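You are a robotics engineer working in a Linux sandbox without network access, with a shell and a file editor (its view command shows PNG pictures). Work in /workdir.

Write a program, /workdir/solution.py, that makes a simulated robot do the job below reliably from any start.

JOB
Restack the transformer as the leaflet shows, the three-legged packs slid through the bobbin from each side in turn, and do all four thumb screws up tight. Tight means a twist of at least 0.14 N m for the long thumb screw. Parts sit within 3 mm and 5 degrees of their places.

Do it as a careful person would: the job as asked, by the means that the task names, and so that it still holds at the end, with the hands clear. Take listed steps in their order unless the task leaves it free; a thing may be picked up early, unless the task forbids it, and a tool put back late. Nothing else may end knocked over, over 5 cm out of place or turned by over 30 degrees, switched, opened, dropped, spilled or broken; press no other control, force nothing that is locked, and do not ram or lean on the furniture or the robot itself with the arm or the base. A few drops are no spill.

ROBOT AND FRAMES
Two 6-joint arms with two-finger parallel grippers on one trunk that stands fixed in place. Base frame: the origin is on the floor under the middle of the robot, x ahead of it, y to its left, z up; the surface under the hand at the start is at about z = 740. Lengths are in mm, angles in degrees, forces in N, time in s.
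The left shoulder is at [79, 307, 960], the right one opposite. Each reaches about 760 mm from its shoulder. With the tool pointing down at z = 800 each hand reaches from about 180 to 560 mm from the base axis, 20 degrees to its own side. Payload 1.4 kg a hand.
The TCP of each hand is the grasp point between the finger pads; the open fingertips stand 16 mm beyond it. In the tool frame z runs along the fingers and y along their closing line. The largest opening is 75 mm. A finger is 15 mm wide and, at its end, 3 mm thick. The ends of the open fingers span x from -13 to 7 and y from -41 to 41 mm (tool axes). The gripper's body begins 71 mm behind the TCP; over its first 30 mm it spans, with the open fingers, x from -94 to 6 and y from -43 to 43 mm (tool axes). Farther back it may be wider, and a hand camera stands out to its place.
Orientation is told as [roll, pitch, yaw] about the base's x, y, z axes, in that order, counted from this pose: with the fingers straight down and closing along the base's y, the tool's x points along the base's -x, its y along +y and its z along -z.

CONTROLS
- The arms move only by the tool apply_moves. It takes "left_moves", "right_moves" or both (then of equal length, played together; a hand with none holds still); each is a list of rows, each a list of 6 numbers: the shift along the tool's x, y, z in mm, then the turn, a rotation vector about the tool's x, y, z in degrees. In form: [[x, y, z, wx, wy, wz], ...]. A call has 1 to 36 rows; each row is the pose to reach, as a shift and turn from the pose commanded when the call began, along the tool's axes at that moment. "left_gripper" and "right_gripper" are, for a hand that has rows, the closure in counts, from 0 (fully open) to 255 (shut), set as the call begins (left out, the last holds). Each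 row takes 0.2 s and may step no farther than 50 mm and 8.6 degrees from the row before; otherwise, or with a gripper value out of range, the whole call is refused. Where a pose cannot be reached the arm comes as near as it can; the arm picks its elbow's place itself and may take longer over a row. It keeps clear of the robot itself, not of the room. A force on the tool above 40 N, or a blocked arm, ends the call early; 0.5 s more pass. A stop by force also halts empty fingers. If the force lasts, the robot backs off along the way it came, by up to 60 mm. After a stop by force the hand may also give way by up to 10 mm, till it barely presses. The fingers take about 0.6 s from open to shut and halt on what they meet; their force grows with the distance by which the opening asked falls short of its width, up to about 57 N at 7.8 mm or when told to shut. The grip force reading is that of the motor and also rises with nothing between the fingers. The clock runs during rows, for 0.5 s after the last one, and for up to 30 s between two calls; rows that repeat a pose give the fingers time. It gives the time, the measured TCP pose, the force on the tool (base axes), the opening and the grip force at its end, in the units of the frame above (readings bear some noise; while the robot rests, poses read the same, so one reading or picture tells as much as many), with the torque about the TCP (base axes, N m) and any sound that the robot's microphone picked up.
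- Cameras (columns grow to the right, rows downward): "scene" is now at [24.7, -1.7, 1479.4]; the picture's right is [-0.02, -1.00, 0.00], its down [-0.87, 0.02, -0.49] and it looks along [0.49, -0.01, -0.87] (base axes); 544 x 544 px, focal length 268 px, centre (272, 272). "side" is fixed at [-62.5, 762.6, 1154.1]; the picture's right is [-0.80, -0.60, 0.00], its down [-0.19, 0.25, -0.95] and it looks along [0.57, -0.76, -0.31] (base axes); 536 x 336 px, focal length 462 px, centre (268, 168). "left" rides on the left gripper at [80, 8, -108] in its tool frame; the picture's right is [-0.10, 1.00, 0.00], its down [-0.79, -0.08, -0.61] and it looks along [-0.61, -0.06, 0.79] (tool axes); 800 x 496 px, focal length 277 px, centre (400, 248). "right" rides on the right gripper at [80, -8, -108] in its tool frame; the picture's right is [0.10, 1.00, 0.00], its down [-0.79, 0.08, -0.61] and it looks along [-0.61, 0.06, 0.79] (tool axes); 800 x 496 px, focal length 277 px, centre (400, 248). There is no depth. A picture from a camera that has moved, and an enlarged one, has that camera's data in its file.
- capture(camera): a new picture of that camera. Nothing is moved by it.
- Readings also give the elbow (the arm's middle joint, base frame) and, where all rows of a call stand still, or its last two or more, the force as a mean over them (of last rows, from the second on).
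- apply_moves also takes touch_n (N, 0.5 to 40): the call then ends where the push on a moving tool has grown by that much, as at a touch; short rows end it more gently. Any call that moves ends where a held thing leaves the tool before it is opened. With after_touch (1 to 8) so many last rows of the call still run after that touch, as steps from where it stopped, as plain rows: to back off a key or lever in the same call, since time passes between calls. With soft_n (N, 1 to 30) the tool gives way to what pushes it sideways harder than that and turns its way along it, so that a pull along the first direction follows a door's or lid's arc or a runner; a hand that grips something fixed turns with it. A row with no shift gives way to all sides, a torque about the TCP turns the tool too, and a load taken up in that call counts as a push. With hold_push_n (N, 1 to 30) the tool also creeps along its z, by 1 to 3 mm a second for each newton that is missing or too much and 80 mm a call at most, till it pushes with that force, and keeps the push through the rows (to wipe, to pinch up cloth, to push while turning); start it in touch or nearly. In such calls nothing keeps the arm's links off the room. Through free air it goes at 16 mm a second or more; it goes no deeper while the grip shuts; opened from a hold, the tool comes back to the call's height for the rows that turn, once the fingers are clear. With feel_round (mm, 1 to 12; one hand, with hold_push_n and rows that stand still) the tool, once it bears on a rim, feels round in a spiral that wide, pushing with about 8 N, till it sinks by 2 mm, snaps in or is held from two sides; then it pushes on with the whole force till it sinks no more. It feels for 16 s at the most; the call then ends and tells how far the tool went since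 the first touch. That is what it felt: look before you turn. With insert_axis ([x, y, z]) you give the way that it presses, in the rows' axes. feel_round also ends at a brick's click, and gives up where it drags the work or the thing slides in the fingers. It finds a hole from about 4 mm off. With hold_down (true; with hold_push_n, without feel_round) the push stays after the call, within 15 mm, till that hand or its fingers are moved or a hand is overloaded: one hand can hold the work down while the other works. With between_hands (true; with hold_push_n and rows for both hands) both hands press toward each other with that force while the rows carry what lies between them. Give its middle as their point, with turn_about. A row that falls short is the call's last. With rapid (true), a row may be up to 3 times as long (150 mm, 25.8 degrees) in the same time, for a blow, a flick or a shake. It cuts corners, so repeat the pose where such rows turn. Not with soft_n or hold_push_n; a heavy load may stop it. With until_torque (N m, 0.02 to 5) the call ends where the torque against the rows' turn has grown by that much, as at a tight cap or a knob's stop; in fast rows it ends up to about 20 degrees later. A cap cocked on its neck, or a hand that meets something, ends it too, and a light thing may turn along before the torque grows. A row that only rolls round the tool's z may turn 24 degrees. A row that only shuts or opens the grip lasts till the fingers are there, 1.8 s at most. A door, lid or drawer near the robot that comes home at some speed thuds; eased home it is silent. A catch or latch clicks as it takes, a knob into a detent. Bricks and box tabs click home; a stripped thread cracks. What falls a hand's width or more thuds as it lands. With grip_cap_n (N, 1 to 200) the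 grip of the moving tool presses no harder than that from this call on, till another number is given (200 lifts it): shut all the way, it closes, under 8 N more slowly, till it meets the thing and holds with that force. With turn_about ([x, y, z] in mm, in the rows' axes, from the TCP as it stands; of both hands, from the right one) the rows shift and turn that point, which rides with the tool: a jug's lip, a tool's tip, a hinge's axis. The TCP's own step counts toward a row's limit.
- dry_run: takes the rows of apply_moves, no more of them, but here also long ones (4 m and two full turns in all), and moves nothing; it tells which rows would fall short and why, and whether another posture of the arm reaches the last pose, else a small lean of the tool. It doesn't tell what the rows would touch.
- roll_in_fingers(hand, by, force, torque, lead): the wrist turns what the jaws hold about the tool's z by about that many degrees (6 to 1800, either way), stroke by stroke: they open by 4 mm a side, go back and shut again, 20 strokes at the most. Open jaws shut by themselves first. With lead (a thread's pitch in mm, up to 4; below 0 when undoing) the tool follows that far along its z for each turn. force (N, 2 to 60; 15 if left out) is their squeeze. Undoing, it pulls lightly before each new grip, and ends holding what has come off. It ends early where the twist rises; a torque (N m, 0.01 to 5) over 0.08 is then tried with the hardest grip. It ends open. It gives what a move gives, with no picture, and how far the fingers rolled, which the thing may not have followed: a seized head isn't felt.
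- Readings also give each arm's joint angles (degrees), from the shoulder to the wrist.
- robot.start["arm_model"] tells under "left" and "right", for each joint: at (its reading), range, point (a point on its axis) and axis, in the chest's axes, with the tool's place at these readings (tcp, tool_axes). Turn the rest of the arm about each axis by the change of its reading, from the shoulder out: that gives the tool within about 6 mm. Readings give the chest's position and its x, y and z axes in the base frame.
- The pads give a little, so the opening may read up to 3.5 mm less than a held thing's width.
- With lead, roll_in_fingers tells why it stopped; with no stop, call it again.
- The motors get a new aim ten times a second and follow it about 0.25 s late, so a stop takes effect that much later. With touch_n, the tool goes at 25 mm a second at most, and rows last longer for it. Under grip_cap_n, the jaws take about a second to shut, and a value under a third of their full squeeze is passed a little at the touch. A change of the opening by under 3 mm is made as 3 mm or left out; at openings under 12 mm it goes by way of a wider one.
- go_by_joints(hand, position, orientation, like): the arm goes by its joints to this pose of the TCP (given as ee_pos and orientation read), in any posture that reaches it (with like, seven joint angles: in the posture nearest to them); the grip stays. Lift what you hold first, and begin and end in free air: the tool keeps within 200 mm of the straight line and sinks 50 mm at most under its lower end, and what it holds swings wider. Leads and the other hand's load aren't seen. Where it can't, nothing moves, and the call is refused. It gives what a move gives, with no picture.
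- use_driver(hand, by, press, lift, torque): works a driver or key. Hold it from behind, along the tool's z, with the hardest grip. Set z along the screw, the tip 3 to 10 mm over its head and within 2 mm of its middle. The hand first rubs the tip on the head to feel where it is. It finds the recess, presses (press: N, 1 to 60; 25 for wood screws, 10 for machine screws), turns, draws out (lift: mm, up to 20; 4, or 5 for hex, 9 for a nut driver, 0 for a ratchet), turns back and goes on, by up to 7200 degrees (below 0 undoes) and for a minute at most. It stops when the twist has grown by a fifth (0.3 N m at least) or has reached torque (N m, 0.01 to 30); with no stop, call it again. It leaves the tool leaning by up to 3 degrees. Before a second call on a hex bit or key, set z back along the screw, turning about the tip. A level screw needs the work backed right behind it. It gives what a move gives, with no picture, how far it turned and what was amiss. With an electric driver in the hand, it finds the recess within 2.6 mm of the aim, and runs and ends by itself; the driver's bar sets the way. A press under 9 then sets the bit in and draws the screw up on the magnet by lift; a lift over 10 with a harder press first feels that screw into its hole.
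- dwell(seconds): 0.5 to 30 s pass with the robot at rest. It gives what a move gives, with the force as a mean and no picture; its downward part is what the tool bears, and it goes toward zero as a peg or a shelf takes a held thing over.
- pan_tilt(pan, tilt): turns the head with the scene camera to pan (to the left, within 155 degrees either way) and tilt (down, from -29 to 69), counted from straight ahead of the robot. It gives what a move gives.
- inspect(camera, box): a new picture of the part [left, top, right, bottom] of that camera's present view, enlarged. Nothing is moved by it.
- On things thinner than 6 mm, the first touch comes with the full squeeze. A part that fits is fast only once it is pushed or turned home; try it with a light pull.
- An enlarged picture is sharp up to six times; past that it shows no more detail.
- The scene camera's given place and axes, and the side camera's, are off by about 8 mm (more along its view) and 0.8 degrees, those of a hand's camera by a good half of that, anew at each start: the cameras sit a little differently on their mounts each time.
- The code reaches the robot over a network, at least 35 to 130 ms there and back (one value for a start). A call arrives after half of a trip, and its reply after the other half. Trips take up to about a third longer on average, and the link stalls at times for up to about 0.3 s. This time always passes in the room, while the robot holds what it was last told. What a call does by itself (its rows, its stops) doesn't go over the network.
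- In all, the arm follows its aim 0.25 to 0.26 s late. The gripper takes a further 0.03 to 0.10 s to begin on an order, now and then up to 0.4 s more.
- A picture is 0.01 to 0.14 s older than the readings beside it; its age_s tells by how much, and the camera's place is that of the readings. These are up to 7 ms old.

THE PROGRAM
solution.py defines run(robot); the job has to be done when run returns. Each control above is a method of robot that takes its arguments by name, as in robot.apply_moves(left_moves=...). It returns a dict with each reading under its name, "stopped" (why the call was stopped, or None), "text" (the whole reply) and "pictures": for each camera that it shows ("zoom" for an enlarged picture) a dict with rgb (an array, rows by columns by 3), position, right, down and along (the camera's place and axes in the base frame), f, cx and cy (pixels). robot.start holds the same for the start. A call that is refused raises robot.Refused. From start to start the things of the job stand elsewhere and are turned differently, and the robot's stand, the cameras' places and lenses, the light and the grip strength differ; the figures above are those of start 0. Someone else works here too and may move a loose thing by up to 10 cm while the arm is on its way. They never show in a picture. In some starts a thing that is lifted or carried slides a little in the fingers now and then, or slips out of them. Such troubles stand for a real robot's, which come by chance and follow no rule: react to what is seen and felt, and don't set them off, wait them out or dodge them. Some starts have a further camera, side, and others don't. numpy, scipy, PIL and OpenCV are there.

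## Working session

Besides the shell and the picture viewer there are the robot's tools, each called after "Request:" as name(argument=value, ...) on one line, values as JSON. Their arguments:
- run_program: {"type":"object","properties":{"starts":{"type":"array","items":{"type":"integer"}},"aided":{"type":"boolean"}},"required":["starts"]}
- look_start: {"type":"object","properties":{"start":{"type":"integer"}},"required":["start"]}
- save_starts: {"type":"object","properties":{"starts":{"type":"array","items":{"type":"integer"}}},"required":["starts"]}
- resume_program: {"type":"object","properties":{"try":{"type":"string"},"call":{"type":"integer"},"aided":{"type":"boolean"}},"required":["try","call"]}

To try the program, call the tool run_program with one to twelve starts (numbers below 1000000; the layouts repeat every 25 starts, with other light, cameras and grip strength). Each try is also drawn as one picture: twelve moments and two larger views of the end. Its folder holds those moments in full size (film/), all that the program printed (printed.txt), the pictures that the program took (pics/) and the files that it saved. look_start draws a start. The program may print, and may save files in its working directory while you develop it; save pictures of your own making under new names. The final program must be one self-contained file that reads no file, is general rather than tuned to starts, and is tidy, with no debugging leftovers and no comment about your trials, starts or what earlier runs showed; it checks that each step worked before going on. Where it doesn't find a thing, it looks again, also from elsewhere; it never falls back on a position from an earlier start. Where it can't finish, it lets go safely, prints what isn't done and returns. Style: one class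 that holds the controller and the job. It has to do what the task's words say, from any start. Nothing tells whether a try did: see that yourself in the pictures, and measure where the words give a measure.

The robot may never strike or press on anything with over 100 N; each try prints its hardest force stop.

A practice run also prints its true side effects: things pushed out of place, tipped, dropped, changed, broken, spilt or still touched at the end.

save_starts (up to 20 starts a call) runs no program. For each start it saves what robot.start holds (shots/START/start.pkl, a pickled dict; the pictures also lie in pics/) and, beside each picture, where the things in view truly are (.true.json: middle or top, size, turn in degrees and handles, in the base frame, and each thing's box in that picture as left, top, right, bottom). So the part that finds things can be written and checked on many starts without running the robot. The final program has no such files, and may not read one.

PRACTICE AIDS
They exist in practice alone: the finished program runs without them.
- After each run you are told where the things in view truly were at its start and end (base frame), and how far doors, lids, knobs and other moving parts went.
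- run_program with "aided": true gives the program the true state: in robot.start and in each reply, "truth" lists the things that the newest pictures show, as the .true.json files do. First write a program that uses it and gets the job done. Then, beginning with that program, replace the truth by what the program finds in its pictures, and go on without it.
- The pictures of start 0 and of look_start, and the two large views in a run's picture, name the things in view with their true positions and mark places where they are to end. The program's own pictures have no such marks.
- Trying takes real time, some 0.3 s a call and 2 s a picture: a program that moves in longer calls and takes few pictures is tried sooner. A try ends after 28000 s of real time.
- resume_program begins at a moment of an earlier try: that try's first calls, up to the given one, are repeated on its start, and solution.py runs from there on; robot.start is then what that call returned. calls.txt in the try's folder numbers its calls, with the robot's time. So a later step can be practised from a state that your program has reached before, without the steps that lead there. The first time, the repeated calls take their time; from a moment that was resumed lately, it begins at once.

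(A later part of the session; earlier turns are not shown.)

```bash
cd /workdir && cat src/kin.py src/vis.py
```

```text
from functools import lru_cache

import numpy as np
import cv2
from scipy.spatial import ConvexHull
from scipy.spatial.transform import Rotation as Rot

DOWN = np.diag([-1.0, 1.0, -1.0])
SIDE, OTHER = {"left": 1.0, "right": -1.0}, {"left": "right", "right": "left"}
TABLE_HEIGHT = 740.0
LIMITS = np.array([[-140, 140], [-88, 118], [14, 175], [-88, 88], [2, 178], [-118, 118]], float)


def turn(axis, degrees):
    """Rotation matrix about "x", "y", "z" or a vector."""
    v = np.eye(3)["xyz".index(axis)] if isinstance(axis, str) else unit(axis)
    return cv2.Rodrigues(v * np.radians(degrees))[0]


def unit(v):
    v = np.asarray(v, float)
    return v / np.linalg.norm(v)


def bearing(v):
    return np.degrees(np.arctan2(v[1], v[0]))


def pose(R=None, p=(0, 0, 0)):
    T = np.eye(4)
    if R is not None:
        T[:3, :3] = R
    T[:3, 3] = p
    return T


def inv(T):
    return pose(T[:3, :3].T, -T[:3, :3].T @ T[:3, 3])


def rotvec(R):
    return Rot.from_matrix(R[..., :3, :3]).as_rotvec(degrees=True)


def from_rotvec(w):
    return cv2.Rodrigues(np.radians(np.asarray(w, float)))[0]


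def joint_turns(axis, degrees):
    c, s = np.cos(np.radians(degrees)), np.sin(np.radians(degrees))
    i, j = (axis + 1) % 3, (axis + 2) % 3
    R = np.zeros(np.shape(degrees) + (3, 3))
    R[..., axis, axis], R[..., i, i], R[..., j, j], R[..., j, i], R[..., i, j] = 1, c, c, s, -s
    return R


def forward(hand, q, links=False):
    """Tool poses for joint angles (both arms counted as the right one is), or the joints' places."""
    q = np.moveaxis(np.asarray(q, float), -1, 0)
    R = joint_turns(2, q[0])
    shoulder = np.array([60.0, 300.0 * SIDE[hand], 960.0]) + R @ [20, 0, 0]
    elbow = shoulder + R @ joint_turns(1, q[1]) @ [0, 0, 264]
    forearm = elbow + R @ joint_turns(1, q[1] + q[2] - 90) @ [245, 0, 60]
    R = R @ joint_turns(1, q[1] + q[2] + q[3] - 180)
    wrist = forearm + R @ [0, 0, -74]
    if links:
        return np.array([shoulder, elbow, forearm, wrist])
    R = R @ joint_turns(0, 90 - q[4]) @ joint_turns(2, -q[5]) @ DOWN
    T = np.zeros(R.shape[:-2] + (4, 4))
    T[..., :3, :3], T[..., :3, 3], T[..., 3, 3] = R, wrist + R @ [44, 0, 166.3], 1
    return T


def inverse(hand, T):
    """Joint angles for tool poses; beyond reach the elbow angle falls under its limit."""
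    R = T[..., :3, :3]
    w = T[..., :3, 3] - R @ [44, 0, 166.3] - [60, 300 * SIDE[hand], 960]
    q0 = np.degrees(np.arctan2(w[..., 1], w[..., 0]))
    M = joint_turns(2, -q0) @ R @ DOWN
    side = np.arcsin(np.clip(M[..., 1, 2], -1, 1))
    pitch = np.arctan2(M[..., 0, 2], M[..., 2, 2])
    roll = np.arctan2(-M[..., 1, 0], M[..., 1, 1])
    r, z = np.hypot(w[..., 0], w[..., 1]) + 74 * np.sin(pitch) - 20, w[..., 2] + 74 * np.cos(pitch)
    fore = np.hypot(245, 60)
    c = (r * r + z * z - 264 ** 2 - fore ** 2) / (2 * 264 * fore)
    bend = np.arccos(np.clip(c, -1, 1))
    q1 = np.degrees(np.arctan2(r, z) - np.arctan2(fore * np.sin(bend), 264 + fore * np.cos(bend)))
    q2 = np.degrees(bend + np.arctan2(60, 245)) - 100 * np.maximum(c - 1, 0)
    return np.stack([q0, q1, q2, np.degrees(pitch) + 180 - q1 - q2, 90 + np.degrees(side), np.degrees(roll)], -1)


def reserve(q):
    """Degrees left to the nearest joint limit; a nearly straight elbow counts as near."""
    return np.minimum(np.minimum(q - LIMITS[:, 0], LIMITS[:, 1] - q).min(-1), (q[..., 2] - 24) / 2)


def strain(q):
    return 4 * np.exp(-reserve(q) / 8)


def read_pose(reply, hand):
    R = Rot.from_euler("xyz", reply[hand + "_orientation"], degrees=True).as_matrix() @ DOWN
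    return pose(R, reply[hand + "_ee_pos"])


def tool(yaw, pitch=0.0, roll=0.0, p=(0, 0, 0)):
    """A tool pose; a pitch under zero leans the wrist toward the hand camera's side."""
    return pose(turn("z", yaw) @ turn("y", pitch) @ turn("x", roll) @ DOWN, p)


def shifted(T, d):
    T = np.array(T)
    T[..., :3, 3] += d
    return T


def lifted(T, dz):
    return shifted(T, [0, 0, dz])


def between(A, B, share):
    return pose(from_rotvec(share * rotvec(B[:3, :3] @ A[:3, :3].T)) @ A[:3, :3], A[:3, 3] + share * (B[:3, 3] - A[:3, 3]))


ERROR_SPREAD = np.r_[12, 12, 3, 0.1, 0.1, 0.7, np.tile(np.r_[0.8, 1.2, 1.2, 2.5, 2.5, 2.5, 4, 4, 6, 0.6, 0.6, 0.6, 0.6, 0.6, 0.6, 0.6], 2)]
JOINT_PLAY = np.array([0.1, 0.05, 0.05, 0.1, 0.12, 0.25])
BACKLASH, LAG = 0.17, np.array([0.25, 0.27, 0.15, 0.44, 0.55, 0.53])
SLACK_LIMIT = np.array([0.5, 0.8, 1.4, 1.4, 1.2, 1.2])


# ---------------------------------------------------------------- shapes
FACES = 16


def move(T, points):
    return np.asarray(points, float) @ T[:3, :3].T + T[:3, 3]


def rect(x0, x1, y0, y1):
    return [(x0, y0), (x1, y0), (x1, y1), (x0, y1)]


def circle(x, y, r, n=12):
    a = np.arange(n) * 2 * np.pi / n
    return np.c_[x + r * np.cos(a), y + r * np.sin(a)]


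def solid(points, grow=-0.2):
    """Convex body round the points, as its corners and a fixed number of planes."""
    planes = np.unique(np.round(ConvexHull(points).equations, 5), axis=0)
    planes[:, 3] -= grow
    return np.asarray(points, float), np.resize(planes, (FACES, 4))


def block(outline, z0, z1, grow=-0.2):
    return solid([(x, y, z) for x, y in outline for z in (z0, z1)], grow)


def moved_solids(T, solids):
    return [(move(T, corners), planes @ inv(T)) for corners, planes in solids]


def line(a, b, n1, n2, weight=1.0, gap=2.0):
    """Samples along an edge: point, direction, the two faces' normals, weight (under zero if it shows only as an outline)."""
    a, b = np.array(a, float), np.array(b, float)
    n = max(int(np.linalg.norm(b - a) / gap), 1)
    points = a + (b - a) * ((np.arange(n) + 0.5) / n)[:, None]
    return np.c_[points, np.tile(np.r_[unit(b - a), n1, n2, weight], (n, 1))]


def prism(outline, z0, z1, top=1.0, bottom=0.5, upright=0.5, gap=2.0):
    """Edge samples of an upright prism; a clockwise outline makes a hole."""
    P = np.array(outline, float)
    normals = [np.r_[unit([b[1] - a[1], a[0] - b[0]]), 0] for a, b in zip(P, np.roll(P, -1, 0))]
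    rows = []
    for i, (a, b) in enumerate(zip(P, np.roll(P, -1, 0))):
        rows += [line([*a, z1], [*b, z1], normals[i], (0, 0, 1), top, gap),
                 line([*a, z0], [*b, z0], normals[i], (0, 0, -1), bottom, gap),
                 line([*a, z0], [*a, z1], normals[i], normals[i - 1], upright, gap)]
    rows = np.vstack(rows)
    return rows[rows[:, 12] != 0]


def ring(x, y, z, r, up=1.0, weight=1.0, n=12):
    """Edge samples of a bore's mouth in a level face."""
    P = circle(0, 0, 1, n)
    face = np.tile([0, 0, up], (n, 1))
    return np.c_[P * r + [x, y], np.full(n, z), -P[:, 1], P[:, 0], np.zeros(n), face, face, np.full(n, weight)]


def moved_edges(T, E):
    R = T[:3, :3].T
    return np.c_[move(T, E[:, :3]), E[:, 3:6] @ R, E[:, 6:9] @ R, E[:, 9:12] @ R, E[:, 12]]


def rim(z, r, slants, weight, n):
    """Edge samples round the z axis, between two faces that slant by these degrees from facing outward to facing up."""
    E = ring(0, 0, z, r, 1, weight, n)
    for k, a in zip((6, 9), np.radians(slants)):
        E[:, k:k + 3] = np.c_[E[:, :2] / r * np.cos(a), np.full(n, np.sin(a))]
    return E


def shape(edges, solids, rounds=(), **traits):
    """A model: edges and cones (radius and height at both ends, weight) to be seen, solids and points that take up room."""
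    points = np.vstack([corners for corners, _ in solids] + [E[:, :3] for E in edges])
    points = points[np.unique(np.round(points / 2.5), axis=0, return_index=True)[1]]
    return {"edges": np.vstack(edges), "solids": list(solids), "rounds": list(rounds), "points": points, **traits}


def bulk(items):
    """Models at their poses, merged for clearance tests."""
    solids = [s for model, T in items for s in moved_solids(T, model["solids"])]
    return {"points": np.vstack([move(T, model["points"]) for model, T in items]), "planes": np.array([s[1] for s in solids]),
            "low": np.array([s[0].min(0) for s in solids]), "high": np.array([s[0].max(0) for s in solids])}


def gap(points, body, far):
    """A lower bound of the distance from the points to the body's solids, far at the most."""
    near = ((points[:, None] > body["low"] - far) & (points[:, None] < body["high"] + far)).all(2)
    if not near.any():
        return far
    points, planes = points[near.any(1)], body["planes"][near.any(0)].reshape(-1, 4)
    return min(far, float((points @ planes[:, :3].T + planes[:, 3]).reshape(len(points), -1, FACES).max(2).min()))


def clearance(body, T, world, far=15.0):
    points = move(inv(T), world["points"])
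    points = points[((points > body["low"].min(0) - far) & (points < body["high"].max(0) + far)).all(1)]
    return min(gap(points, body, far), gap(move(T, body["points"]), world, far))


def in_line(solids, eye, centre, radius):
    """The solids that may stand between the eye and a ball."""
    kept = []
    for item in solids:
        middle = item[0].mean(0)
        share = np.clip((middle - eye) @ (centre - eye) / ((centre - eye) @ (centre - eye)), 0, 1)
        if np.linalg.norm(eye + share * (centre - eye) - middle) < np.linalg.norm(item[0] - middle, axis=1).max() + radius * share:
            kept.append(item)
    return kept


def hidden(points, eye, solids):
    """Which points lie behind one of the solids, seen from the eye."""
    if not len(solids) or not len(points):
        return np.zeros(len(points), bool)
    planes = np.concatenate([s[1] for s in solids])
    a = (points @ planes[:, :3].T + planes[:, 3]).reshape(len(points), -1, FACES)
    b = (planes[:, :3] @ eye + planes[:, 3]).reshape(1, -1, FACES) - a
    t = -a / np.where(np.abs(b) < 1e-9, 1e-9, b)
    enter = np.where(b < 0, t, 0).max(2)
    leave = np.where(b >= 0, t, 1).min(2)
    return (enter < leave).any(1)


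def seen_edges(model, T, view):
    """The model's edge samples that the view should show, in the model's frame."""
    eye = move(inv(T), view["T"][:3, 3])
    E = [model["edges"]]
    for r0, z0, r1, z1, weight in model["rounds"]:
        tangent = (r0 + (r1 - r0) * (eye[2] - z0) / (z1 - z0)) / max(np.hypot(eye[0], eye[1]), 1)
        for sign in (1, -1) if abs(tangent) < 0.95 else ():
            out = turn("z", bearing(eye) + sign * np.degrees(np.arccos(tangent)))[:, 0]
            E.append(line(r0 * out + [0, 0, z0], r1 * out + [0, 0, z1], unit(eye), out, weight, min(1.2, (z1 - z0) / 6)))
    E = np.vstack(E)
    ray = eye - E[:, :3]
    ray /= np.linalg.norm(ray, axis=1)[:, None]
    facing = np.c_[(ray * E[:, 6:9]).sum(1), (ray * E[:, 9:12]).sum(1)]
    E = E[(facing.max(1) > 0.08) & ((E[:, 12] > 0) | (facing.min(1) < 0))]
    E[:, 12] = np.abs(E[:, 12])
    uv, depth = project(view, move(T, E[:, :3]))
    h, w = view["rgb"].shape[:2]
    E = E[(depth > 20) & (uv[:, 0] > 3) & (uv[:, 0] < w - 4) & (uv[:, 1] > 3) & (uv[:, 1] < h - 4)]
    E = E[~hidden(E[:, :3], eye, model["solids"])]
    return E[~hidden(move(T, E[:, :3]), view["T"][:3, 3], view["cover"])]


# ---------------------------------------------------------------- pictures
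def camera_pose(picture):
    U, _, V = np.linalg.svd(np.array([picture["right"], picture["down"], picture["along"]], float).T)
    return pose(U @ V, picture["position"])


def make_view(picture, T, cover=()):
    """A picture with its camera's pose and the solids that stand in its way."""
    rgb = np.ascontiguousarray(picture["rgb"][:, :, :3])
    return {"rgb": rgb, "f": picture["f"], "c": np.array([picture["cx"], picture["cy"]]) - 0.5, "T": T, "cover": list(cover),
            "cast": np.median(tints(rgb[::8, ::8]).reshape(-1, 3), axis=0), "cache": {}}


def tints(rgb):
    """Redness, blueness and brightness, as logarithms."""
    L = np.log(rgb.astype(np.float32) + 2)
    return np.stack([L[..., 0] - L[..., 1], L[..., 2] - L[..., 1], L[..., 1]], -1)


def crop(view, centre, radius, cover=()):
    """The part of the view round a ball, with more solids that may stand in its way."""
    uv, depth = project(view, centre)
    half, size = radius * view["f"] / max(depth, 40), view["rgb"].shape[1::-1]
    low = np.clip(uv - half, 0, np.subtract(size, 16)).astype(int)
    high = np.clip(uv + half, low + 16, size).astype(int)
    part = dict(view, rgb=view["rgb"][low[1]:high[1], low[0]:high[0]], c=view["c"] - low, cache={})
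    part["cover"] = in_line(view["cover"] + list(cover), view["T"][:3, 3], centre, radius)
    return part


def project(view, points):
    P = move(inv(view["T"]), points)
    return view["c"] + view["f"] * P[..., :2] / np.maximum(P[..., 2:], 1e-3), P[..., 2]


def ray_of(view, uv):
    uv = np.asarray(uv, float)
    return np.concatenate([(uv - view["c"]) / view["f"], np.ones_like(uv[..., :1])], -1) @ view["T"][:3, :3].T


def on_level(view, uv, z):
    ray, eye = ray_of(view, uv), view["T"][:3, 3]
    return eye + ray * (z - eye[2]) / ray[..., 2:]


def slopes(image, blur):
    """Colour gradients, relative to the brightness round about."""
    image = cv2.GaussianBlur(image.astype(np.float32), (0, 0), blur)
    level = cv2.GaussianBlur(image.mean(2), (0, 0), 4 * blur)[:, :, None] + 25
    return [cv2.Sobel(image, cv2.CV_32F, dx, 1 - dx) * (blur / 8) / level for dx in (1, 0)]


def sample(image, uv):
    uv = uv.astype(np.float32)
    return cv2.remap(image, uv[..., 0], uv[..., 1], cv2.INTER_LINEAR, borderMode=cv2.BORDER_REPLICATE)


def strength(g):
    return g / (g + 0.04)


def edge_geometry(view, T, E):
    P = move(T, E[:, :3])
    uv, depth = project(view, P)
    along = project(view, P + 0.1 * E[:, 3:6] @ T[:3, :3].T)[0] - uv
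    along /= np.linalg.norm(along, axis=1)[:, None] + 1e-9
    return P, uv, np.c_[-along[:, 1], along[:, 0]], depth


def edge_offsets(view, uv, normal, reach):
    """For each sample, how far along its normal the picture's edge lies (px), and how strong it is."""
    if "slopes" not in view["cache"]:
        view["cache"]["slopes"] = slopes(view["rgb"], 1.0)
    gx, gy = view["cache"]["slopes"]
    steps = np.arange(-int(reach) - 2, int(reach) + 3)
    at = uv[:, None] + steps[None, :, None] * normal[:, None]
    along = (normal[:, ::-1] * [1, -1])[:, None]
    across = sum(sample(gx, at + k * along) * normal[:, 0, None, None] + sample(gy, at + k * along) * normal[:, 1, None, None]
                 for k in (-1.5, 0, 1.5)) / 3
    g = np.linalg.norm(across, axis=2)
    peak = (g[:, 1:-1] >= g[:, :-2]) & (g[:, 1:-1] > g[:, 2:])
    merit = peak * strength(g[:, 1:-1]) * np.exp(-0.5 * (steps[1:-1] / (0.7 * reach + 0.5)) ** 2)
    k, i = merit.argmax(1) + 1, np.arange(len(uv))
    a, b, c = g[i, k - 1], g[i, k], g[i, k + 1]
    offset = steps[k] + np.clip(0.5 * (a - c) / np.minimum(a - 2 * b + c, -1e-6), -0.5, 0.5)
    return offset, np.where(peak.any(1), np.clip((b - 0.006) / (b + 0.02), 0, 1), 0)


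def twist(T, T0):
    """Shift (mm) and turn (degrees) from T0 to T, in the outer axes."""
    return np.r_[T[:3, 3] - T0[:3, 3], rotvec(T[:3, :3] @ T0[:3, :3].T)]


def twisted(T, d):
    return pose(from_rotvec(d[3:]) @ T[:3, :3], T[:3, 3] + d[:3])


def refine(model, T, views, spread, prior=None, reaches=(1.6, 1.0, 0.6, 0.4, 0.3)):
    """Fits the model's pose to the pictures' edges; spread is the prior's 6 deviations or its information matrix.
    The faces may all seem a little farther out or in, so that a small part's size says less about its distance."""
    prior = T if prior is None else prior
    spread = np.asarray(spread, float)
    known = np.diag(np.r_[np.zeros(6), model.get("swell", 1e-3) ** -2])
    known[:6, :6] = spread if spread.ndim == 2 else np.diag(1 / spread ** 2)
    info, match, count = known, 0.0, 0
    for step, reach in enumerate(reaches):
        if step in (0, 2):
            visible = [seen_edges(model, T, view) for view in views]
        rows = []
        for view, E in zip(views, visible):
            if not len(E):
                continue
            P, uv, normal, depth = edge_geometry(view, T, E)
            scale = view["f"] / depth
            span = max(reach * np.median(scale), 1.5)
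            offset, firm = edge_offsets(view, uv, normal, span)
            lateral = np.c_[normal, -((uv - view["c"]) * normal).sum(1) / view["f"]] @ view["T"][:3, :3].T
            swell = np.clip((lateral @ T[:3, :3] * (E[:, 6:9] + E[:, 9:12])).sum(1), -1, 1)
            J = np.c_[lateral, np.radians(np.cross(P - T[:3, 3], lateral)), swell]
            rows.append(np.c_[J, offset / scale, firm, E[:, 12], np.maximum(0.4 * reach, 0.6 / scale)])
        if not rows:
            break
        rows = np.vstack(rows)
        J, (miss, firm, weight, soft), d = rows[:, :7], rows[:, 7:].T, np.zeros(7)
        for _ in range(4):
            near = 1 / (1 + ((miss - J @ d) / soft) ** 2) ** 2
            w = near * firm * weight / (2.5 * soft) ** 2
            info = known + J.T @ (J * w[:, None])
            d = np.linalg.solve(info, J.T @ (w * miss) - known[:, :6] @ twist(T, prior))
        T = twisted(T, d[:6])
        match, count = float((np.sqrt(near) * firm * weight).sum() / weight.sum()), len(rows)
    return {"T": T, "match": match, "count": count, "info": info[:6, :6]}


def evidence(fit):
    """How many more of a fit's samples lie on edges than would by chance."""
    return (fit["match"] - 0.25) * fit["count"]


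def polish(model, fit, views, spread, prior):
    """Tries the fit's neighbours too, since a highlight or a shadow beside an edge can hold it."""
    axes = views[0]["T"][:3, :3].T * [[1.3], [1.3], [3.0]]
    for shift in np.vstack([axes, -axes]):
        fit = max(fit, refine(model, shifted(fit["T"], shift), views, spread, prior, (1.0, 0.6, 0.4, 0.3)), key=evidence)
    return fit


def coarse_maps(view, scale):
    """The picture shrunk, as edge strengths in eight directions."""
    key = ("coarse", scale)
    if key not in view["cache"]:
        small = cv2.resize(view["rgb"], None, fx=scale, fy=scale, interpolation=cv2.INTER_AREA)
        gx, gy = slopes(small, 0.7)
        maps = []
        for a in np.arange(8) * np.pi / 8:
            across = np.linalg.norm(gx * np.float32(np.cos(a)) + gy * np.float32(np.sin(a)), axis=2)
            along = np.linalg.norm(gy * np.float32(np.cos(a)) - gx * np.float32(np.sin(a)), axis=2)
            maps.append(cv2.GaussianBlur(strength(np.maximum(across - 0.8 * along, 0)), (0, 0), 0.7))
        view["cache"][key] = maps
    return view["cache"][key]


def shifted_sum(maps, which, uv, weight, radius):
    """Weighted sum of map values at the points, for every shift within the radius."""
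    h, w = maps[0].shape
    total = np.zeros((2 * radius + 1, 2 * radius + 1), np.float32)
    for k, (u, v), gain in zip(which, np.round(uv).astype(int).tolist(), weight.tolist()):
        u0, u1, v0, v1 = max(u - radius, 0), min(u + radius + 1, w), max(v - radius, 0), min(v + radius + 1, h)
        if u1 > u0 and v1 > v0:
            total[v0 - v + radius:v1 - v + radius, u0 - u + radius:u1 - u + radius] += gain * maps[k][v0:v1, u0:u1]
    return total


def outline_mask(view, solids, scale=1.0):
    h, w = view["rgb"].shape[:2]
    mask = np.zeros((int(round(h * scale)), int(round(w * scale))), np.uint8)
    for corners, _ in solids:
        uv, depth = project(view, corners)
        if depth.min() > 5:
            cv2.fillConvexPoly(mask, cv2.convexHull(np.round(((uv + 0.5) * scale - 0.5) * 8).astype(np.int32)), 1, shift=3)
    return mask


def scale_for(view, point, grain):
    """The shrinking that leaves about grain mm a pixel at the point, and the pixels a mm that remain."""
    per_mm = view["f"] / max(project(view, point)[1], 40)
    scale = float(min(1.0, 2 ** (np.round(2 * np.log2(1 / (grain * per_mm))) / 2)))
    return scale, per_mm * scale


def colour_map(view, colour, scale):
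    """How much each pixel looks like the colour, from 0 to 1, compared with the wood."""
    if (colour, scale) not in view["cache"]:
        small = cv2.GaussianBlur(cv2.resize(view["rgb"], None, fx=scale, fy=scale, interpolation=cv2.INTER_AREA), (0, 0), 0.8)
        red, blue, light = np.moveaxis(tints(small) - view["cast"], -1, 0)
        plain = np.clip((0.17 - red + blue) / 0.1, 0, 1)
        grey, dark = (blue - red - 0.08) / 0.16, (-light - 0.45) / 0.45
        maps = {"blue": (blue - red - 0.5) / 0.25, "brass": (-blue - 0.12) / 0.15 * np.clip((0.28 - red) / 0.1, 0, 1),
                "coil": (red - blue - 0.35) / 0.2, "steel": np.maximum(grey, dark * plain) * (blue - red < 0.75)}
        view["cache"][colour, scale] = np.clip(maps[colour], 0, 1).astype(np.float32)
    return view["cache"][colour, scale]


def colour_score(model, T, view, scale, radius):
    """How well the model's colour fills its outline and ends there, for every shift within the radius."""
    corners, free = move(T, model["painted"]), 1 - outline_mask(view, view["cover"], scale)
    inside = outline_mask(view, [(c, None) for c in corners], scale)
    border = cv2.dilate(inside, np.ones((9, 9), np.uint8)) - cv2.dilate(inside, np.ones((3, 3), np.uint8))
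    score = 0
    for mask, gain in ((inside * free, 1.0), (border * free, -0.6)):
        uv = np.argwhere(mask)[:, ::-1]
        uv = uv[::len(uv) // 60 + 1]
        score = score + shifted_sum([colour_map(view, model["colour"], scale)], [0] * len(uv), uv, np.full(len(uv), gain / (len(uv) + 3)), radius)
    return score


def search(model, guesses, view, radius, level=False, grain=0.6, keep=3):
    """Slides each guessed pose over the picture, by up to radius mm; gives the best poses."""
    scale, per_mm = scale_for(view, guesses[0][:3, 3], grain)
    maps, r = coarse_maps(view, scale), int(radius * per_mm) + 1
    grid = np.arange(-r, r + 1) / r
    cost = 0.04 * (grid[:, None] ** 2 + grid[None, :] ** 2)
    found = []
    for T in guesses:
        E = seen_edges(model, T, view)
        if len(E) < 12:
            continue
        E = E[::len(E) // 200 + 1]
        _, uv, normal, _ = edge_geometry(view, T, E)
        which = np.round(np.arctan2(normal[:, 1], normal[:, 0]) * 8 / np.pi).astype(int) % 8
        score = shifted_sum(maps, which, (uv + 0.5) * scale - 0.5, E[:, 12] / (E[:, 12].sum() + 10), r) - cost
        if level and "colour" in model:
            score = score + 0.3 * colour_score(model, T, view, scale, r)
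        for _ in range(2):
            v, u = np.unravel_index(score.argmax(), score.shape)
            centre, depth = project(view, T[:3, 3])
            at = centre + np.array([u - r, v - r]) / scale
            p = on_level(view, at, T[2, 3]) if level else view["T"][:3, 3] + ray_of(view, at) * depth
            found.append((float(score[v, u]), pose(T[:3, :3], p)))
            score[max(v - 3, 0):v + 4, max(u - 3, 0):u + 4] = -1
    return [T for _, T in sorted(found, key=lambda item: -item[0])[:keep]]


def blobs(view, colour, size, point, known=()):
    """Pixels where patches of the colour, about size mm across, are densest, the densest first."""
    scale, per_mm = scale_for(view, point, 1.5)
    image = colour_map(view, colour, scale) * (1 - outline_mask(view, view["cover"] + list(known), scale))
    sigma = 0.3 * size * per_mm
    image = cv2.GaussianBlur(image, (0, 0), sigma) - 0.7 * cv2.GaussianBlur(image, (0, 0), 2.5 * sigma)
    peaks = np.argwhere((image >= cv2.dilate(image, np.ones((int(2 * sigma) | 1,) * 2, np.uint8))) & (image > 0.08))
    peaks = peaks[np.argsort(-image[tuple(peaks.T)])]
    return (peaks[:, ::-1] + 0.5) / scale - 0.5
```

```bash
cd /workdir && cat src/parts.py src/devtail.py
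```

```text
# ---------------------------------------------------------------- the parts (mm; the work's origin is the top middle of the brass frame)
TABLE_Z, BOARD_Z, PLATE_Z, TABLE_EDGE_X, LEAFLET_X = -34.0, -22.0, -10.0, -205.0, 198.0
BOARD, PLATE, RACK = (-165, 144.5, -390, 390), (-49.8, 49.8, -69.8, 69.8), (95.3, 121.3, -304.3, -135.6)
HOLE_X, HOLE_Y, LAYER, STACK_Z, RAIL_HEIGHT = 27.5, 22.0, 8.0, 32.0, 7.0
HEAD_WIDTH, SEATED_Z, RELEASE_Z, LEAD = 18.0, 54.0, 76.0, 0.7
LEVEL, HALF_TURNS = np.eye(3), [pose(turn(axis, angle)) for axis, angle in (("z", 0), ("z", 180), ("x", 180), ("y", 180))]


def foot_shape():
    edges = [prism(rect(-32.95, 32.95, -27.42, 27.42), PLATE_Z, 0), prism(rect(-22.1, 22.1, -16.8, 16.8)[::-1], PLATE_Z, 0, upright=0),
             prism(rect(-49.6, 49.6, -69.6, 69.6), -19.4, -10.8, -1, -0.3, 0, 3)]
    edges += [ring(sx * HOLE_X, sy * HOLE_Y, 0, 2.25) for sx in (1, -1) for sy in (1, -1)]
    walls = [rect(-33, -22.1, -27.45, 27.45), rect(22.1, 33, -27.45, 27.45), rect(-33, 33, 16.8, 27.45), rect(-33, 33, -27.45, -16.8)]
    plate = solid([(x, y, z) for grow, z in ((-2, PLATE_Z), (0, PLATE_Z - 2), (0, BOARD_Z + 3)) for x, y in rect(-49.6 - grow, 49.6 + grow, -69.6 - grow, 69.6 + grow)])
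    return shape(edges, [block(w, PLATE_Z, 0) for w in walls] + [plate])


def stack_shape():
    """The foot with the squared stack on it."""
    outline = rect(-32.92, 32.92, -27.42, 27.42)
    return shape([FOOT["edges"], prism(outline, 0, STACK_Z - 0.15, 1, 0, 0.7)], [block(outline, PLATE_Z, STACK_Z), FOOT["solids"][-1]])


def board_shape():
    edges = [prism(rect(*BOARD), TABLE_Z, BOARD_Z, 1, 0.2, 0, 5), prism(rect(*RACK), BOARD_Z, 18.5, 1, 0.6, 1, 3)]
    return shape(edges, [block(rect(*BOARD), TABLE_Z, BOARD_Z), block(rect(*RACK), BOARD_Z, 18.5)])


def room_shape():
    """The table and the leaflet behind the board."""
    leaflet = [(LEAFLET_X + dx + 0.15 * h, y, TABLE_Z + h) for dx in (0, 150) for y in (-300, 300) for h in (0, 380)]
    return shape([np.zeros((0, 13))], [block(rect(-260, 600, -1000, 1000), TABLE_Z - 60, TABLE_Z), solid(leaflet)])


def part(name, count, edges, solids, painted, rounds=(), **traits):
    """A loose part. Its grips are (site, closing axis, width, depths of the fingertips under the site, cost)."""
    defaults = {"rests": [LEVEL], "twins": HALF_TURNS, "period": 180, "weight_at": (0, 0, 0), "long_axis": None, "force": 200, "rails": None, "pivot": 8.0}
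    return shape(edges, solids, rounds, name=name, count=count, painted=np.array([s[0] for s in painted]), **{**defaults, **traits})


def rails_shape(*outlines):
    """The wooden strips on which a pack is laid out, in the pack's frame."""
    return shape([prism(r, -11, -5, gap=4) for r in outlines], [block(r, -11, -5) for r in outlines])


def e_shape():
    W, H, a, b, back, t = 32.92, 21.92, 22.15, 10.85, 11.13, 3.83
    outline = [(-W, -H), (-a, -H), (-a, back), (-b, back), (-b, 1.1 - H), (1.1 - b, -H), (b - 1.1, -H), (b, 1.1 - H), (b, back),
               (a, back), (a, -H), (W, -H), (W, H), (-W, H)]
    solids = [block(r, -t, t) for r in (rect(-W, W, back, H), rect(-W, -a, -H, H), rect(a, W, -H, H), rect(-b, b, -H, H))]
    return part("three-legged pack", 4, [prism(outline, -t, t), ring(HOLE_X, 16.5, t, 2.75), ring(-HOLE_X, 16.5, t, 2.75)], solids, solids,
                marks=[(x, y, 0) for x in (-27, 27) for y in (-20, 16)], colour="steel", size=50, twins=HALF_TURNS[::3], period=360, grips=[((0, 2, 0), (1, 0, 0), 66, (1.7,), 0)],
                rails=rails_shape(rect(-25, 25, 13, 20), rect(-25, 25, -11, -4)))


def i_shape():
    outline, t = rect(-32.9, 32.9, -5.23, 5.23), 3.83
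    solids = [block(outline, -t, t)]
    return part("straight pack", 4, [prism(outline, -t, t), ring(HOLE_X, 0, t, 2.74), ring(-HOLE_X, 0, t, 2.74)], solids, solids,
                marks=[(x, 0, 0) for x in (-27, 27)], colour="steel", size=30, rests=[LEVEL, turn("x", 90), turn("x", -90)], long_axis=0, grips=[((0, 0, 0), (1, 0, 0), 66, (1.7,), 0)],
                rails=rails_shape(rect(-17, 17, -4, 4)), pivot=0.6)


def bobbin_shape():
    W, H, L, t, a, b, w, h = 21.5, 26.95, 16.05, 1.2, 11.87, 17.28, 21.0, 26.5
    tape = prism([(w - 4, -h), (w, 4 - h), (w, h - 4), (w - 4, h), (4 - w, h), (-w, h - 4), (-w, 4 - h), (4 - w, -h)], -5.1, 5.1, 1, 1, 0)
    tape[:, 9:12] = tape[:, 6:9]
    edges = [prism(rect(-W, W, -H, H), L - t, L, 0.7, 0.7, 0), prism(rect(-W, W, -H, H), -L, t - L, 0.7, 0.7, 0),
             prism(rect(-a, a, -b, b)[::-1], -L, L, 1, 1, 0), tape]
    solids = [block(r, z0, z1) for z0, z1, X, Y in ((L - t, L, W, H), (-L, t - L, W, H), (-L, L, w - 2, h - 2))
              for r in (rect(-X, -a, -Y, Y), rect(a, X, -Y, Y), rect(-X, X, b, Y), rect(-X, X, -Y, -b))]
    upright = pose(turn("x", 90))
    grips = [((0, 0, 0), (0, 1, 0), 32, (-8,), 0), ((0, 0, 0), (1, 0, 0), 43, (-8,), 0.3), ((0, 0, 0), (0, 0, 1), 54, (-4,), 1)]
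    return part("bobbin", 1, [moved_edges(upright, np.vstack(edges))], moved_solids(upright, solids), [block(rect(-w, w, -L, L), -h, h)],
                marks=[(x, y, z) for x in (-18, 18) for y in (-13, 13) for z in (-20, 20)], colour="coil", size=45, rests=[LEVEL, turn("x", 90), turn("y", 90)], grips=grips, force=20)


def bracket_shape():
    plate, fin = rect(-33, 33, -5, 10), rect(-21, 21, 8, 10)
    edges = [prism(plate, 0, 2, 1, 0.7, 0), prism(fin, 2, 14, 1, 0, 1), ring(HOLE_X, 0, 2, 2.75), ring(-HOLE_X, 0, 2, 2.75),
             ring(HOLE_X, 0, 0, 2.75, -1), ring(-HOLE_X, 0, 0, 2.75, -1)]
    solids = [block(plate, 0, 2), block(fin, 0, 14)]
    grips = [((x, 9, 8), (0, 1, 0), 2, (3, 1), abs(x) / 30) for x in (0, 10, -10)] + [((0, 2.5, 1), (1, 0, 0), 66, (3.5, 1), 1)]
    return part("bracket", 2, edges, solids, solids, marks=[(x, 0, 0) for x in (-27, 27)], colour="brass", size=30, rests=[LEVEL, turn("x", -90), turn("x", 135)],
                twins=HALF_TURNS[:1], period=360, weight_at=(0, 4.5, 3.3), long_axis=0, grips=grips, swell=0.08)


def screw_shape():
    head, collar, shank = block(circle(0, 0, 8.4), -5.8, 5.8), block(circle(0, 0, 3.9, 8), -20, -6), block(circle(0, 0, 1.9, 6), -57, -20)
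    edges = [rim(6 * s, 8.3, (90 * s, 45 * s), -1, 28) for s in (1, -1)] + [rim(5.35 * s, 8.9, (45 * s, 0), -1, 28) for s in (1, -1)]
    edges += [rim(6, 8.3, (90, 90), 0.3, 16), rim(-19.9, 4, (-90, 0), 0.6, 10), line((0, 0, -60), (0, 0, -20), (0, 0, 0), (0, 0, 0))]
    grips = [((0, 0, 0), None, 18, (4.5, 2.5), 0), ((0, 0, -14.5), None, 8, (3, 1.5), 2.5), ((0, 0, -29), None, 4, (2,), 4)]
    return part("thumb screw", 4, edges, [head, collar, shank], [head], 
                [(8.9, -5.3, 8.9, 5.3, 1.0), (4.05, -20, 4.05, -6, 1.0), (1.95, -57, 1.95, -20, 0.8), (0.45, -60, 1.85, -57.2, 1.0)],
                marks=[(0, 0, -60), (0, 0, -42)], colour="steel", size=18, rests=[turn("y", 90)], twins=HALF_TURNS[:1], period=360, weight_at=(0, 0, -12), long_axis=2, grips=grips, swell=0.15)


@lru_cache(maxsize=None)
def hand_shape(opening):
    """Fingers, gripper body, wrist and hand camera, in the tool's frame."""
    sections = ((16, -4.5, 0, 3), (-12, -31, 0.6, 7.8), (-36, -58, 2, 18), (-47, -94, 2.5, 23), (-62, -94, 3, 24))
    solids, edges = [], []
    for s in (1, -1):
        corners = [[(x, s * (opening / 2 + y), z) for x in (x0, 6.5) for y in (inner, outer)] for z, x0, inner, outer in sections]
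        solids += [solid(a + b, 0) for a, b in zip(corners, corners[1:])]
        edges += [line(a, b, (0, 0, 0), (0, 0, 0), gap=4) for a, b in zip(corners[0], corners[1])]
    camera = [np.array([80, y, -108]) + a * np.array([-0.61, 0, 0.79]) + d * np.array([-0.79, 0, -0.61])
              for y in (-26, 26) for a in (5, -26) for d in (-24, 24)]
    solids += [block(rect(-97, 8, -45, 45), -104, -62, 0), block(rect(-82, -6, -38, 38), -200, -100, 0), solid(camera, 0),
               block(rect(-10, 75, -24, 24), -160, -128, 0)]
    return shape(edges, solids)


@lru_cache(maxsize=None)
def hand_bulk(opening):
    return bulk([(hand_shape(opening), ORIGIN)])


def finger_outline(opening):
    """The outline of the fingers as their own camera sees it."""
    runs = (([(6, 3.04, 14), (6, 7.6, -11.95), (6, 23.58, -50.6)], 1.0, 1.5), ([(6, 0.8, 15.5), (6, 2.2, 15.5)], 2.0, 0.45),
            ([(-5.75, 0, 15), (-23.24, 0.34, -5), (-42.14, 1.76, -25)], 1.0, 2.2))
    edges = []
    for s in (1, -1):
        for points, weight, step in runs:
            points = [(x, s * (opening / 2 + y), z) for x, y, z in points]
            edges += [line(a, b, (1, 0, 0), (1, 0, 0), weight, step) for a, b in zip(points, points[1:])]
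    return shape(edges, [])


def joined(items):
    """One model made of several at their poses."""
    return shape([moved_edges(T, model["edges"]) for model, T in items], [s for model, T in items for s in moved_solids(T, model["solids"])])


ORIGIN = np.eye(4)
PAD, FINGERTIP = np.array([0, 0, 12.5]), np.array([(6.2, 0, 15.7), (-4.2, 0, 15.7)])
FINGER_MARKS = np.array([(0, y, 14) for y in (-25, 25)] + [(0, 0, -30)], float)
SURE, LIKELY = 0.68, 0.45
FOOT, FIXTURE, ROOM = foot_shape(), board_shape(), room_shape()
STACK = stack_shape()
RACK_SHAPE = shape([prism(rect(*RACK), BOARD_Z, 18.5, gap=8)], FIXTURE["solids"][1:])
MAST = shape([np.zeros((0, 13))], [block(circle(0, 0, 75, 8), 0, 1600)])
LINK = shape([np.zeros((0, 13))], [block(circle(0, 0, 42, 8), -38, 38)])
BOBBIN, E_PACK, I_PACK, BRACKET, SCREW = KINDS = bobbin_shape(), e_shape(), i_shape(), bracket_shape(), screw_shape()


def floor_height(points, board):
    """The height of the table, the board (which lies at that pose) or the foot's plate under the points."""
    height = np.full(np.shape(points)[:-1], TABLE_Z)
    for (x0, x1, y0, y1), z, P in ((BOARD, BOARD_Z, move(inv(board), points)), (PLATE, PLATE_Z, points)):
        height[(P[..., 0] > x0) & (P[..., 0] < x1) & (P[..., 1] > y0) & (P[..., 1] < y1)] = z
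    return height


def height_over_floor(kind, T, board):
    points = move(T, kind["points"])
    return float((points[:, 2] - floor_height(points, board)).min())


def laid_down(kind, R, place, board):
    """The pose in which the part, turned by R, comes to rest with its origin over the place."""
    tilts = np.array([R])
    if kind["long_axis"] is not None:
        across = unit(np.cross([0, 0, 1], R[:, kind["long_axis"]]))
        tilts = Rot.from_rotvec(np.arange(-30, 31, 2.0)[:, None] * across, degrees=True).as_matrix() @ R
    points = kind["points"] @ tilts.transpose(0, 2, 1) + [place[0], place[1], 0]
    z = (floor_height(points, board) - points[..., 2]).max(1)
    best = np.argmin(z + tilts[:, 2] @ kind["weight_at"])
    return pose(tilts[best], (place[0], place[1], z[best]))


def twins_of(kind):
    """The turns after which a part looks and serves the same."""
    return [pose(turn("z", yaw)) for yaw in range(0, 360, 15)] if kind is SCREW else kind["twins"]


def right_way_up(kind, T):
    return max((T @ twin for twin in kind["twins"]), key=lambda twin: round(twin[2, 2], 3))


def fit_part(kind, guesses, view, radius, spread, level=True, keep=3):
    """The best fit of a part near the guesses, with a score that also counts its colour."""
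    def scored(fit):
        colour = colour_score(kind, fit["T"], view, scale_for(view, fit["T"][:3, 3], 0.6)[0], 0)
        return dict(fit, score=(fit["match"] + 0.3 * float(np.sum(colour))) * fit["count"] / (fit["count"] + 10))

    fits = [scored(refine(kind, T, [view], spread)) for T in search(kind, guesses, view, radius, level, keep=keep)]
    best = max(fits, key=lambda fit: fit["score"], default={"score": 0.0, "match": 0.0, "count": 0})
    return scored(polish(kind, best, [view], spread, best["T"])) if best["score"] > 0.3 else best


def find_parts(kind, view, known, count, board):
    """Fits of up to so many parts of a kind that the known solids don't explain, the best first."""
    middle = on_level(view, np.array(view["rgb"].shape[1::-1]) / 2, BOARD_Z)
    seeds = blobs(view, kind["colour"], kind["size"], middle, [s for s in known if s is not FOOT["solids"][-1]])
    x, y, _ = move(inv(board), on_level(view, seeds, TABLE_Z)).T
    fits = []
    for uv in seeds[(x > TABLE_EDGE_X) & (x < LEAFLET_X + 60) & (np.abs(y) < 510) & (ray_of(view, seeds)[:, 2] < -0.2)][:2 * count + 3]:
        place, best = on_level(view, uv, BOARD_Z + 8), {"score": 0.0}
        part_view = crop(view, place, 100, known)
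        for rest in kind["rests"]:
            if best["score"] < SURE:
                rise = RAIL_HEIGHT if kind["rails"] and rest is LEVEL else 0.0
                place = on_level(view, uv, laid_down(kind, rest, place, board)[2, 3] + rise)
                guesses = [lifted(laid_down(kind, turn("z", yaw) @ rest, place, board), rise) for yaw in np.arange(0, kind["period"], 7.5)]
                fit = fit_part(kind, guesses, part_view, 0.4 * kind["size"] + 5, (8, 8, 5, 6, 6, 8))
                best = max(best, fit, key=lambda item: item["score"])
        fits.append(best)
        if sum(fit["score"] > SURE for fit in fits) > count:
            break
    found = []
    for fit in sorted(fits, key=lambda item: -item["score"]):
        if fit["score"] > LIKELY + 0.04 and fit["count"] > 35 and TABLE_EDGE_X < (inv(board) @ fit["T"])[0, 3] < LEAFLET_X - 12 and all(np.linalg.norm(fit["T"][:3, 3] - other["T"][:3, 3]) > 0.6 * kind["size"] for other in found):
            found.append(fit)
    return found[:count]


def way_out(T):
    """The steepest way up in the plane of the fingers, for tool poses."""
    y = T[..., :3, 1]
    up = [0, 0, 1] - y * y[..., 2:]
    return up / np.linalg.norm(up, axis=-1, keepdims=True)


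def pivoted(grip, most):
    """The grip as it would be if the part had swung between the pads, by up to so many degrees."""
    return [pose(None, PAD) @ pose(turn("y", angle)) @ pose(None, -PAD) @ grip for angle in range(-most, most + 1, 6)]


def grip_options(kind, T):
    """Ways to take the part that lies at T: the tool's poses, and for each the part's width and a cost."""
    poses, widths, costs = [], [], []
    for site, axis, width, depths, price in kind["grips"]:
        if axis is None:
            lines = [(turn(T[:3, 2], roll) @ unit(np.cross([0, 0, 1], T[:3, 2])), abs(roll) / 20) for roll in (0, 14, -14, 28, -28)]
        else:
            lines = [(T[:3, :3] @ axis, 0.0)]
        for closing, extra in lines:
            if abs(closing[2]) > 0.6:
                continue
            down = unit(closing * closing[2] - [0, 0, 1])
            for y in (closing, -closing):
                for pitch in range(-50, 31, 8):
                    R = np.array([np.cross(y, down), y, down]).T @ turn("y", pitch)
                    lowest = ((FINGERTIP - PAD) @ R.T @ down).max()
                    for k, depth in enumerate(depths):
                        poses.append(pose(R, move(T, site) - R @ PAD + (depth - lowest) * down))
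                        widths.append(width)
                        costs.append(price + extra + 0.7 * k + ((pitch + 10) / 45) ** 2)
    return np.array(poses).reshape(-1, 4, 4), np.array(widths), np.array(costs)


def step_of(kind, goal, entry, outward=(0, 0, 0)):
    """A part's move: to the entry beside its place, then straight to the goal; the camera is best on the outward side."""
    poses = np.array([goal @ twin for twin in twins_of(kind)])
    return {"kind": kind, "poses": poses, "costs": np.zeros(len(poses)), "entry": np.array(entry, float), "outward": np.array(outward, float),
            "watched": kind is SCREW}


def leaflet_steps():
    """The bobbin; four layers, each a straight pack and a three-legged one from the other side; the two brackets; the four screws."""
    steps = [step_of(BOBBIN, pose(None, (0, 0, 17)), (0, 0, 12.5))]
    for layer, side in enumerate((1, -1, 1, -1)):
        z, turned = LAYER * (layer + 0.5), turn("z", 90 + 90 * side)
        steps += [step_of(I_PACK, pose(None, (0, HOLE_Y * side, z)), (0, 5 * side, 5), (0, side, 0)),
                  step_of(E_PACK, pose(turned, (0, -5.5 * side, z)), (0, -35.3 * side, 1.2), (0, -side, 0))]
    for side in (1, -1):
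        steps.append(step_of(BRACKET, pose(turn("z", 90 - 90 * side), (0, (HOLE_Y - 0.3) * side, STACK_Z)), (0, 4 * side, 5), (0, side, 0)))
    for x, y in ((1, -1), (-1, 1), (1, 1), (-1, -1)):
        steps.append(step_of(SCREW, pose(None, (x * HOLE_X, y * HOLE_Y, RELEASE_Z)), (0, 0, 21)))
    return steps


# ---- development only
import time, pickle, traceback, os
np.set_printoptions(precision=2, suppress=True, linewidth=200)
_LOG = open('log.txt', 'w')
_T0 = time.time()
_S = {'calls': 0, 'clock': 0.0, 'truth': {}, 'kept': 0}
BUDGET, TROUBLES = 1e9, 1000
_RUN = {'troubles': 0}
class Enough(Exception):
    pass
def log(*a):
    if a and a[0] == 'TROUBLE':
        _RUN['troubles'] += 1
    print('[%4d c%4d t%4d cpu%4d]' % (time.time() - _T0, _S['calls'], _S['clock'], time.process_time()), *a, file=_LOG, flush=True)
def keep(job, view, tag, **extra):
    _S['kept'] += 1
    d = {k: v for k, v in view.items() if k != 'cache'}
    d['rgb'] = cv2.imencode('.jpg', view['rgb'], [cv2.IMWRITE_JPEG_QUALITY, 96])[1]
    d.update(extra, tag=tag, call=_S['calls'], tools={h: job.tool_pose(h) for h in SIDE}, mounts={h: job.mount(h) for h in SIDE},
             things=[dict(_flat(t), T=job.pose_of(t)) for t in job.things], held=None if job.held is None else _flat(job.held), truth=_S.get('last_truth'), foot=_S.get('foot'),
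             reply={k: v for k, v in job.reply.items() if k not in ('pictures', 'text', 'arm_model', 'truth')})
    with open('views.pkl', 'ab') as f:
        pickle.dump(d, f)
def trace(job, hand, T, attempt):
    with open('trace.txt', 'a') as f:
        print(_S['calls'], int(hand == 'left'), attempt, *np.r_[job.joints_for(hand, T), job.joints(hand), inverse(hand, job.command[hand]), twist(T, job.tool_pose(hand))].round(3), file=f)
def _flat(t):
    return dict(t, kind=[k is t['kind'] for k in KINDS].index(True))
class Counted:
    def __init__(self, robot):
        self._r, self.start, self.Refused = robot, robot.start, robot.Refused
        for t in robot.start.get('truth', []):
            if 'board' in t['name']:
                _S['foot'] = np.array([t['centre'][0] + 10, t['centre'][1], 774.0])
    def __getattr__(self, name):
        f = getattr(self._r, name)
        def call(**k):
            if time.time() - _RUN.setdefault('t0', time.time()) > BUDGET or _RUN['troubles'] > TROUBLES:
                raise Enough()
            _S['calls'] += 1
            r = f(**k)
            if 'first' not in _RUN:
                _RUN.update(first=1, t0=time.time())
            _S['clock'] = r.get('clock', _S['clock'])
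            if r.get('truth'):
                _S['last_truth'] = r['truth']
            for line in r.get('text', '').split('\n'):
                if any(w in line.lower() for w in ('sound', 'heard', 'thud', 'click', 'crack')):
                    log('SOUND', line[:200])
            return r
        return call
def truths(near=None, radius=60):
    out = []
    for t in _S.get('last_truth') or []:
        p = np.array(t['centre']) - _S.get('foot', 0)
        if 'board' not in t['name'] and (near is None or np.linalg.norm(p - near) < radius):
            out.append('%s %d %d %d y%d t%d' % (t['name'][:4], *p, t.get('yaw') or 0, t.get('tilt') or 0))
    return out
def checkpoint(job, name):
    d = {k: v for k, v in job.__dict__.items() if k not in ('robot', 'things', 'held', 'rails', 'work')}
    d['reply'] = {k: v for k, v in job.reply.items() if k not in ('pictures',)}
    d['lenses'] = {c: dict(v, rgb=v['rgb'].shape) for c, v in job.lenses.items()}
    d['things'] = [_flat(t) for t in job.things]
    d['held'] = None if job.held is None else [t is job.held for t in job.things].index(True)
    d['rails'] = [([k['rails'] is m for k in KINDS].index(True), T) for m, T in job.rails]
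    pickle.dump((d, dict(_S)), open('state_%04d_%s.pkl' % (_S['calls'], name), 'wb'))
    log('CHECKPOINT', name)
def restore(robot, path):
    d, s = pickle.load(open(path, 'rb'))
    job = Restacker.__new__(Restacker)
    job.__dict__.update(d)
    _S.update(s)
    job.robot = robot
    job.__dict__.setdefault('board', ORIGIN)
    job.__dict__.setdefault('retreat', None)
    job.lenses = {c: dict(v, rgb=np.zeros(v['rgb'], np.uint8)) for c, v in d['lenses'].items()}
    job.things = [dict(t, kind=KINDS[t['kind']]) for t in d['things']]
    job.work = FOOT
    if d.get('squared'):
        job.work, job.things = STACK, [t for t in job.things if not t['kind']['rails']]
    job.held = None if d['held'] is None else job.things[d['held']]
    job.rails = [(KINDS[k]['rails'], T) for k, T in d['rails']]
    return job
def run(robot):
    robot = Counted(robot)
    try:
        job = restore(robot, RESUME) if RESUME else Restacker(robot)
        main(job)
    except Exception:
        log(traceback.format_exc())
        print(traceback.format_exc()[-400:])
```

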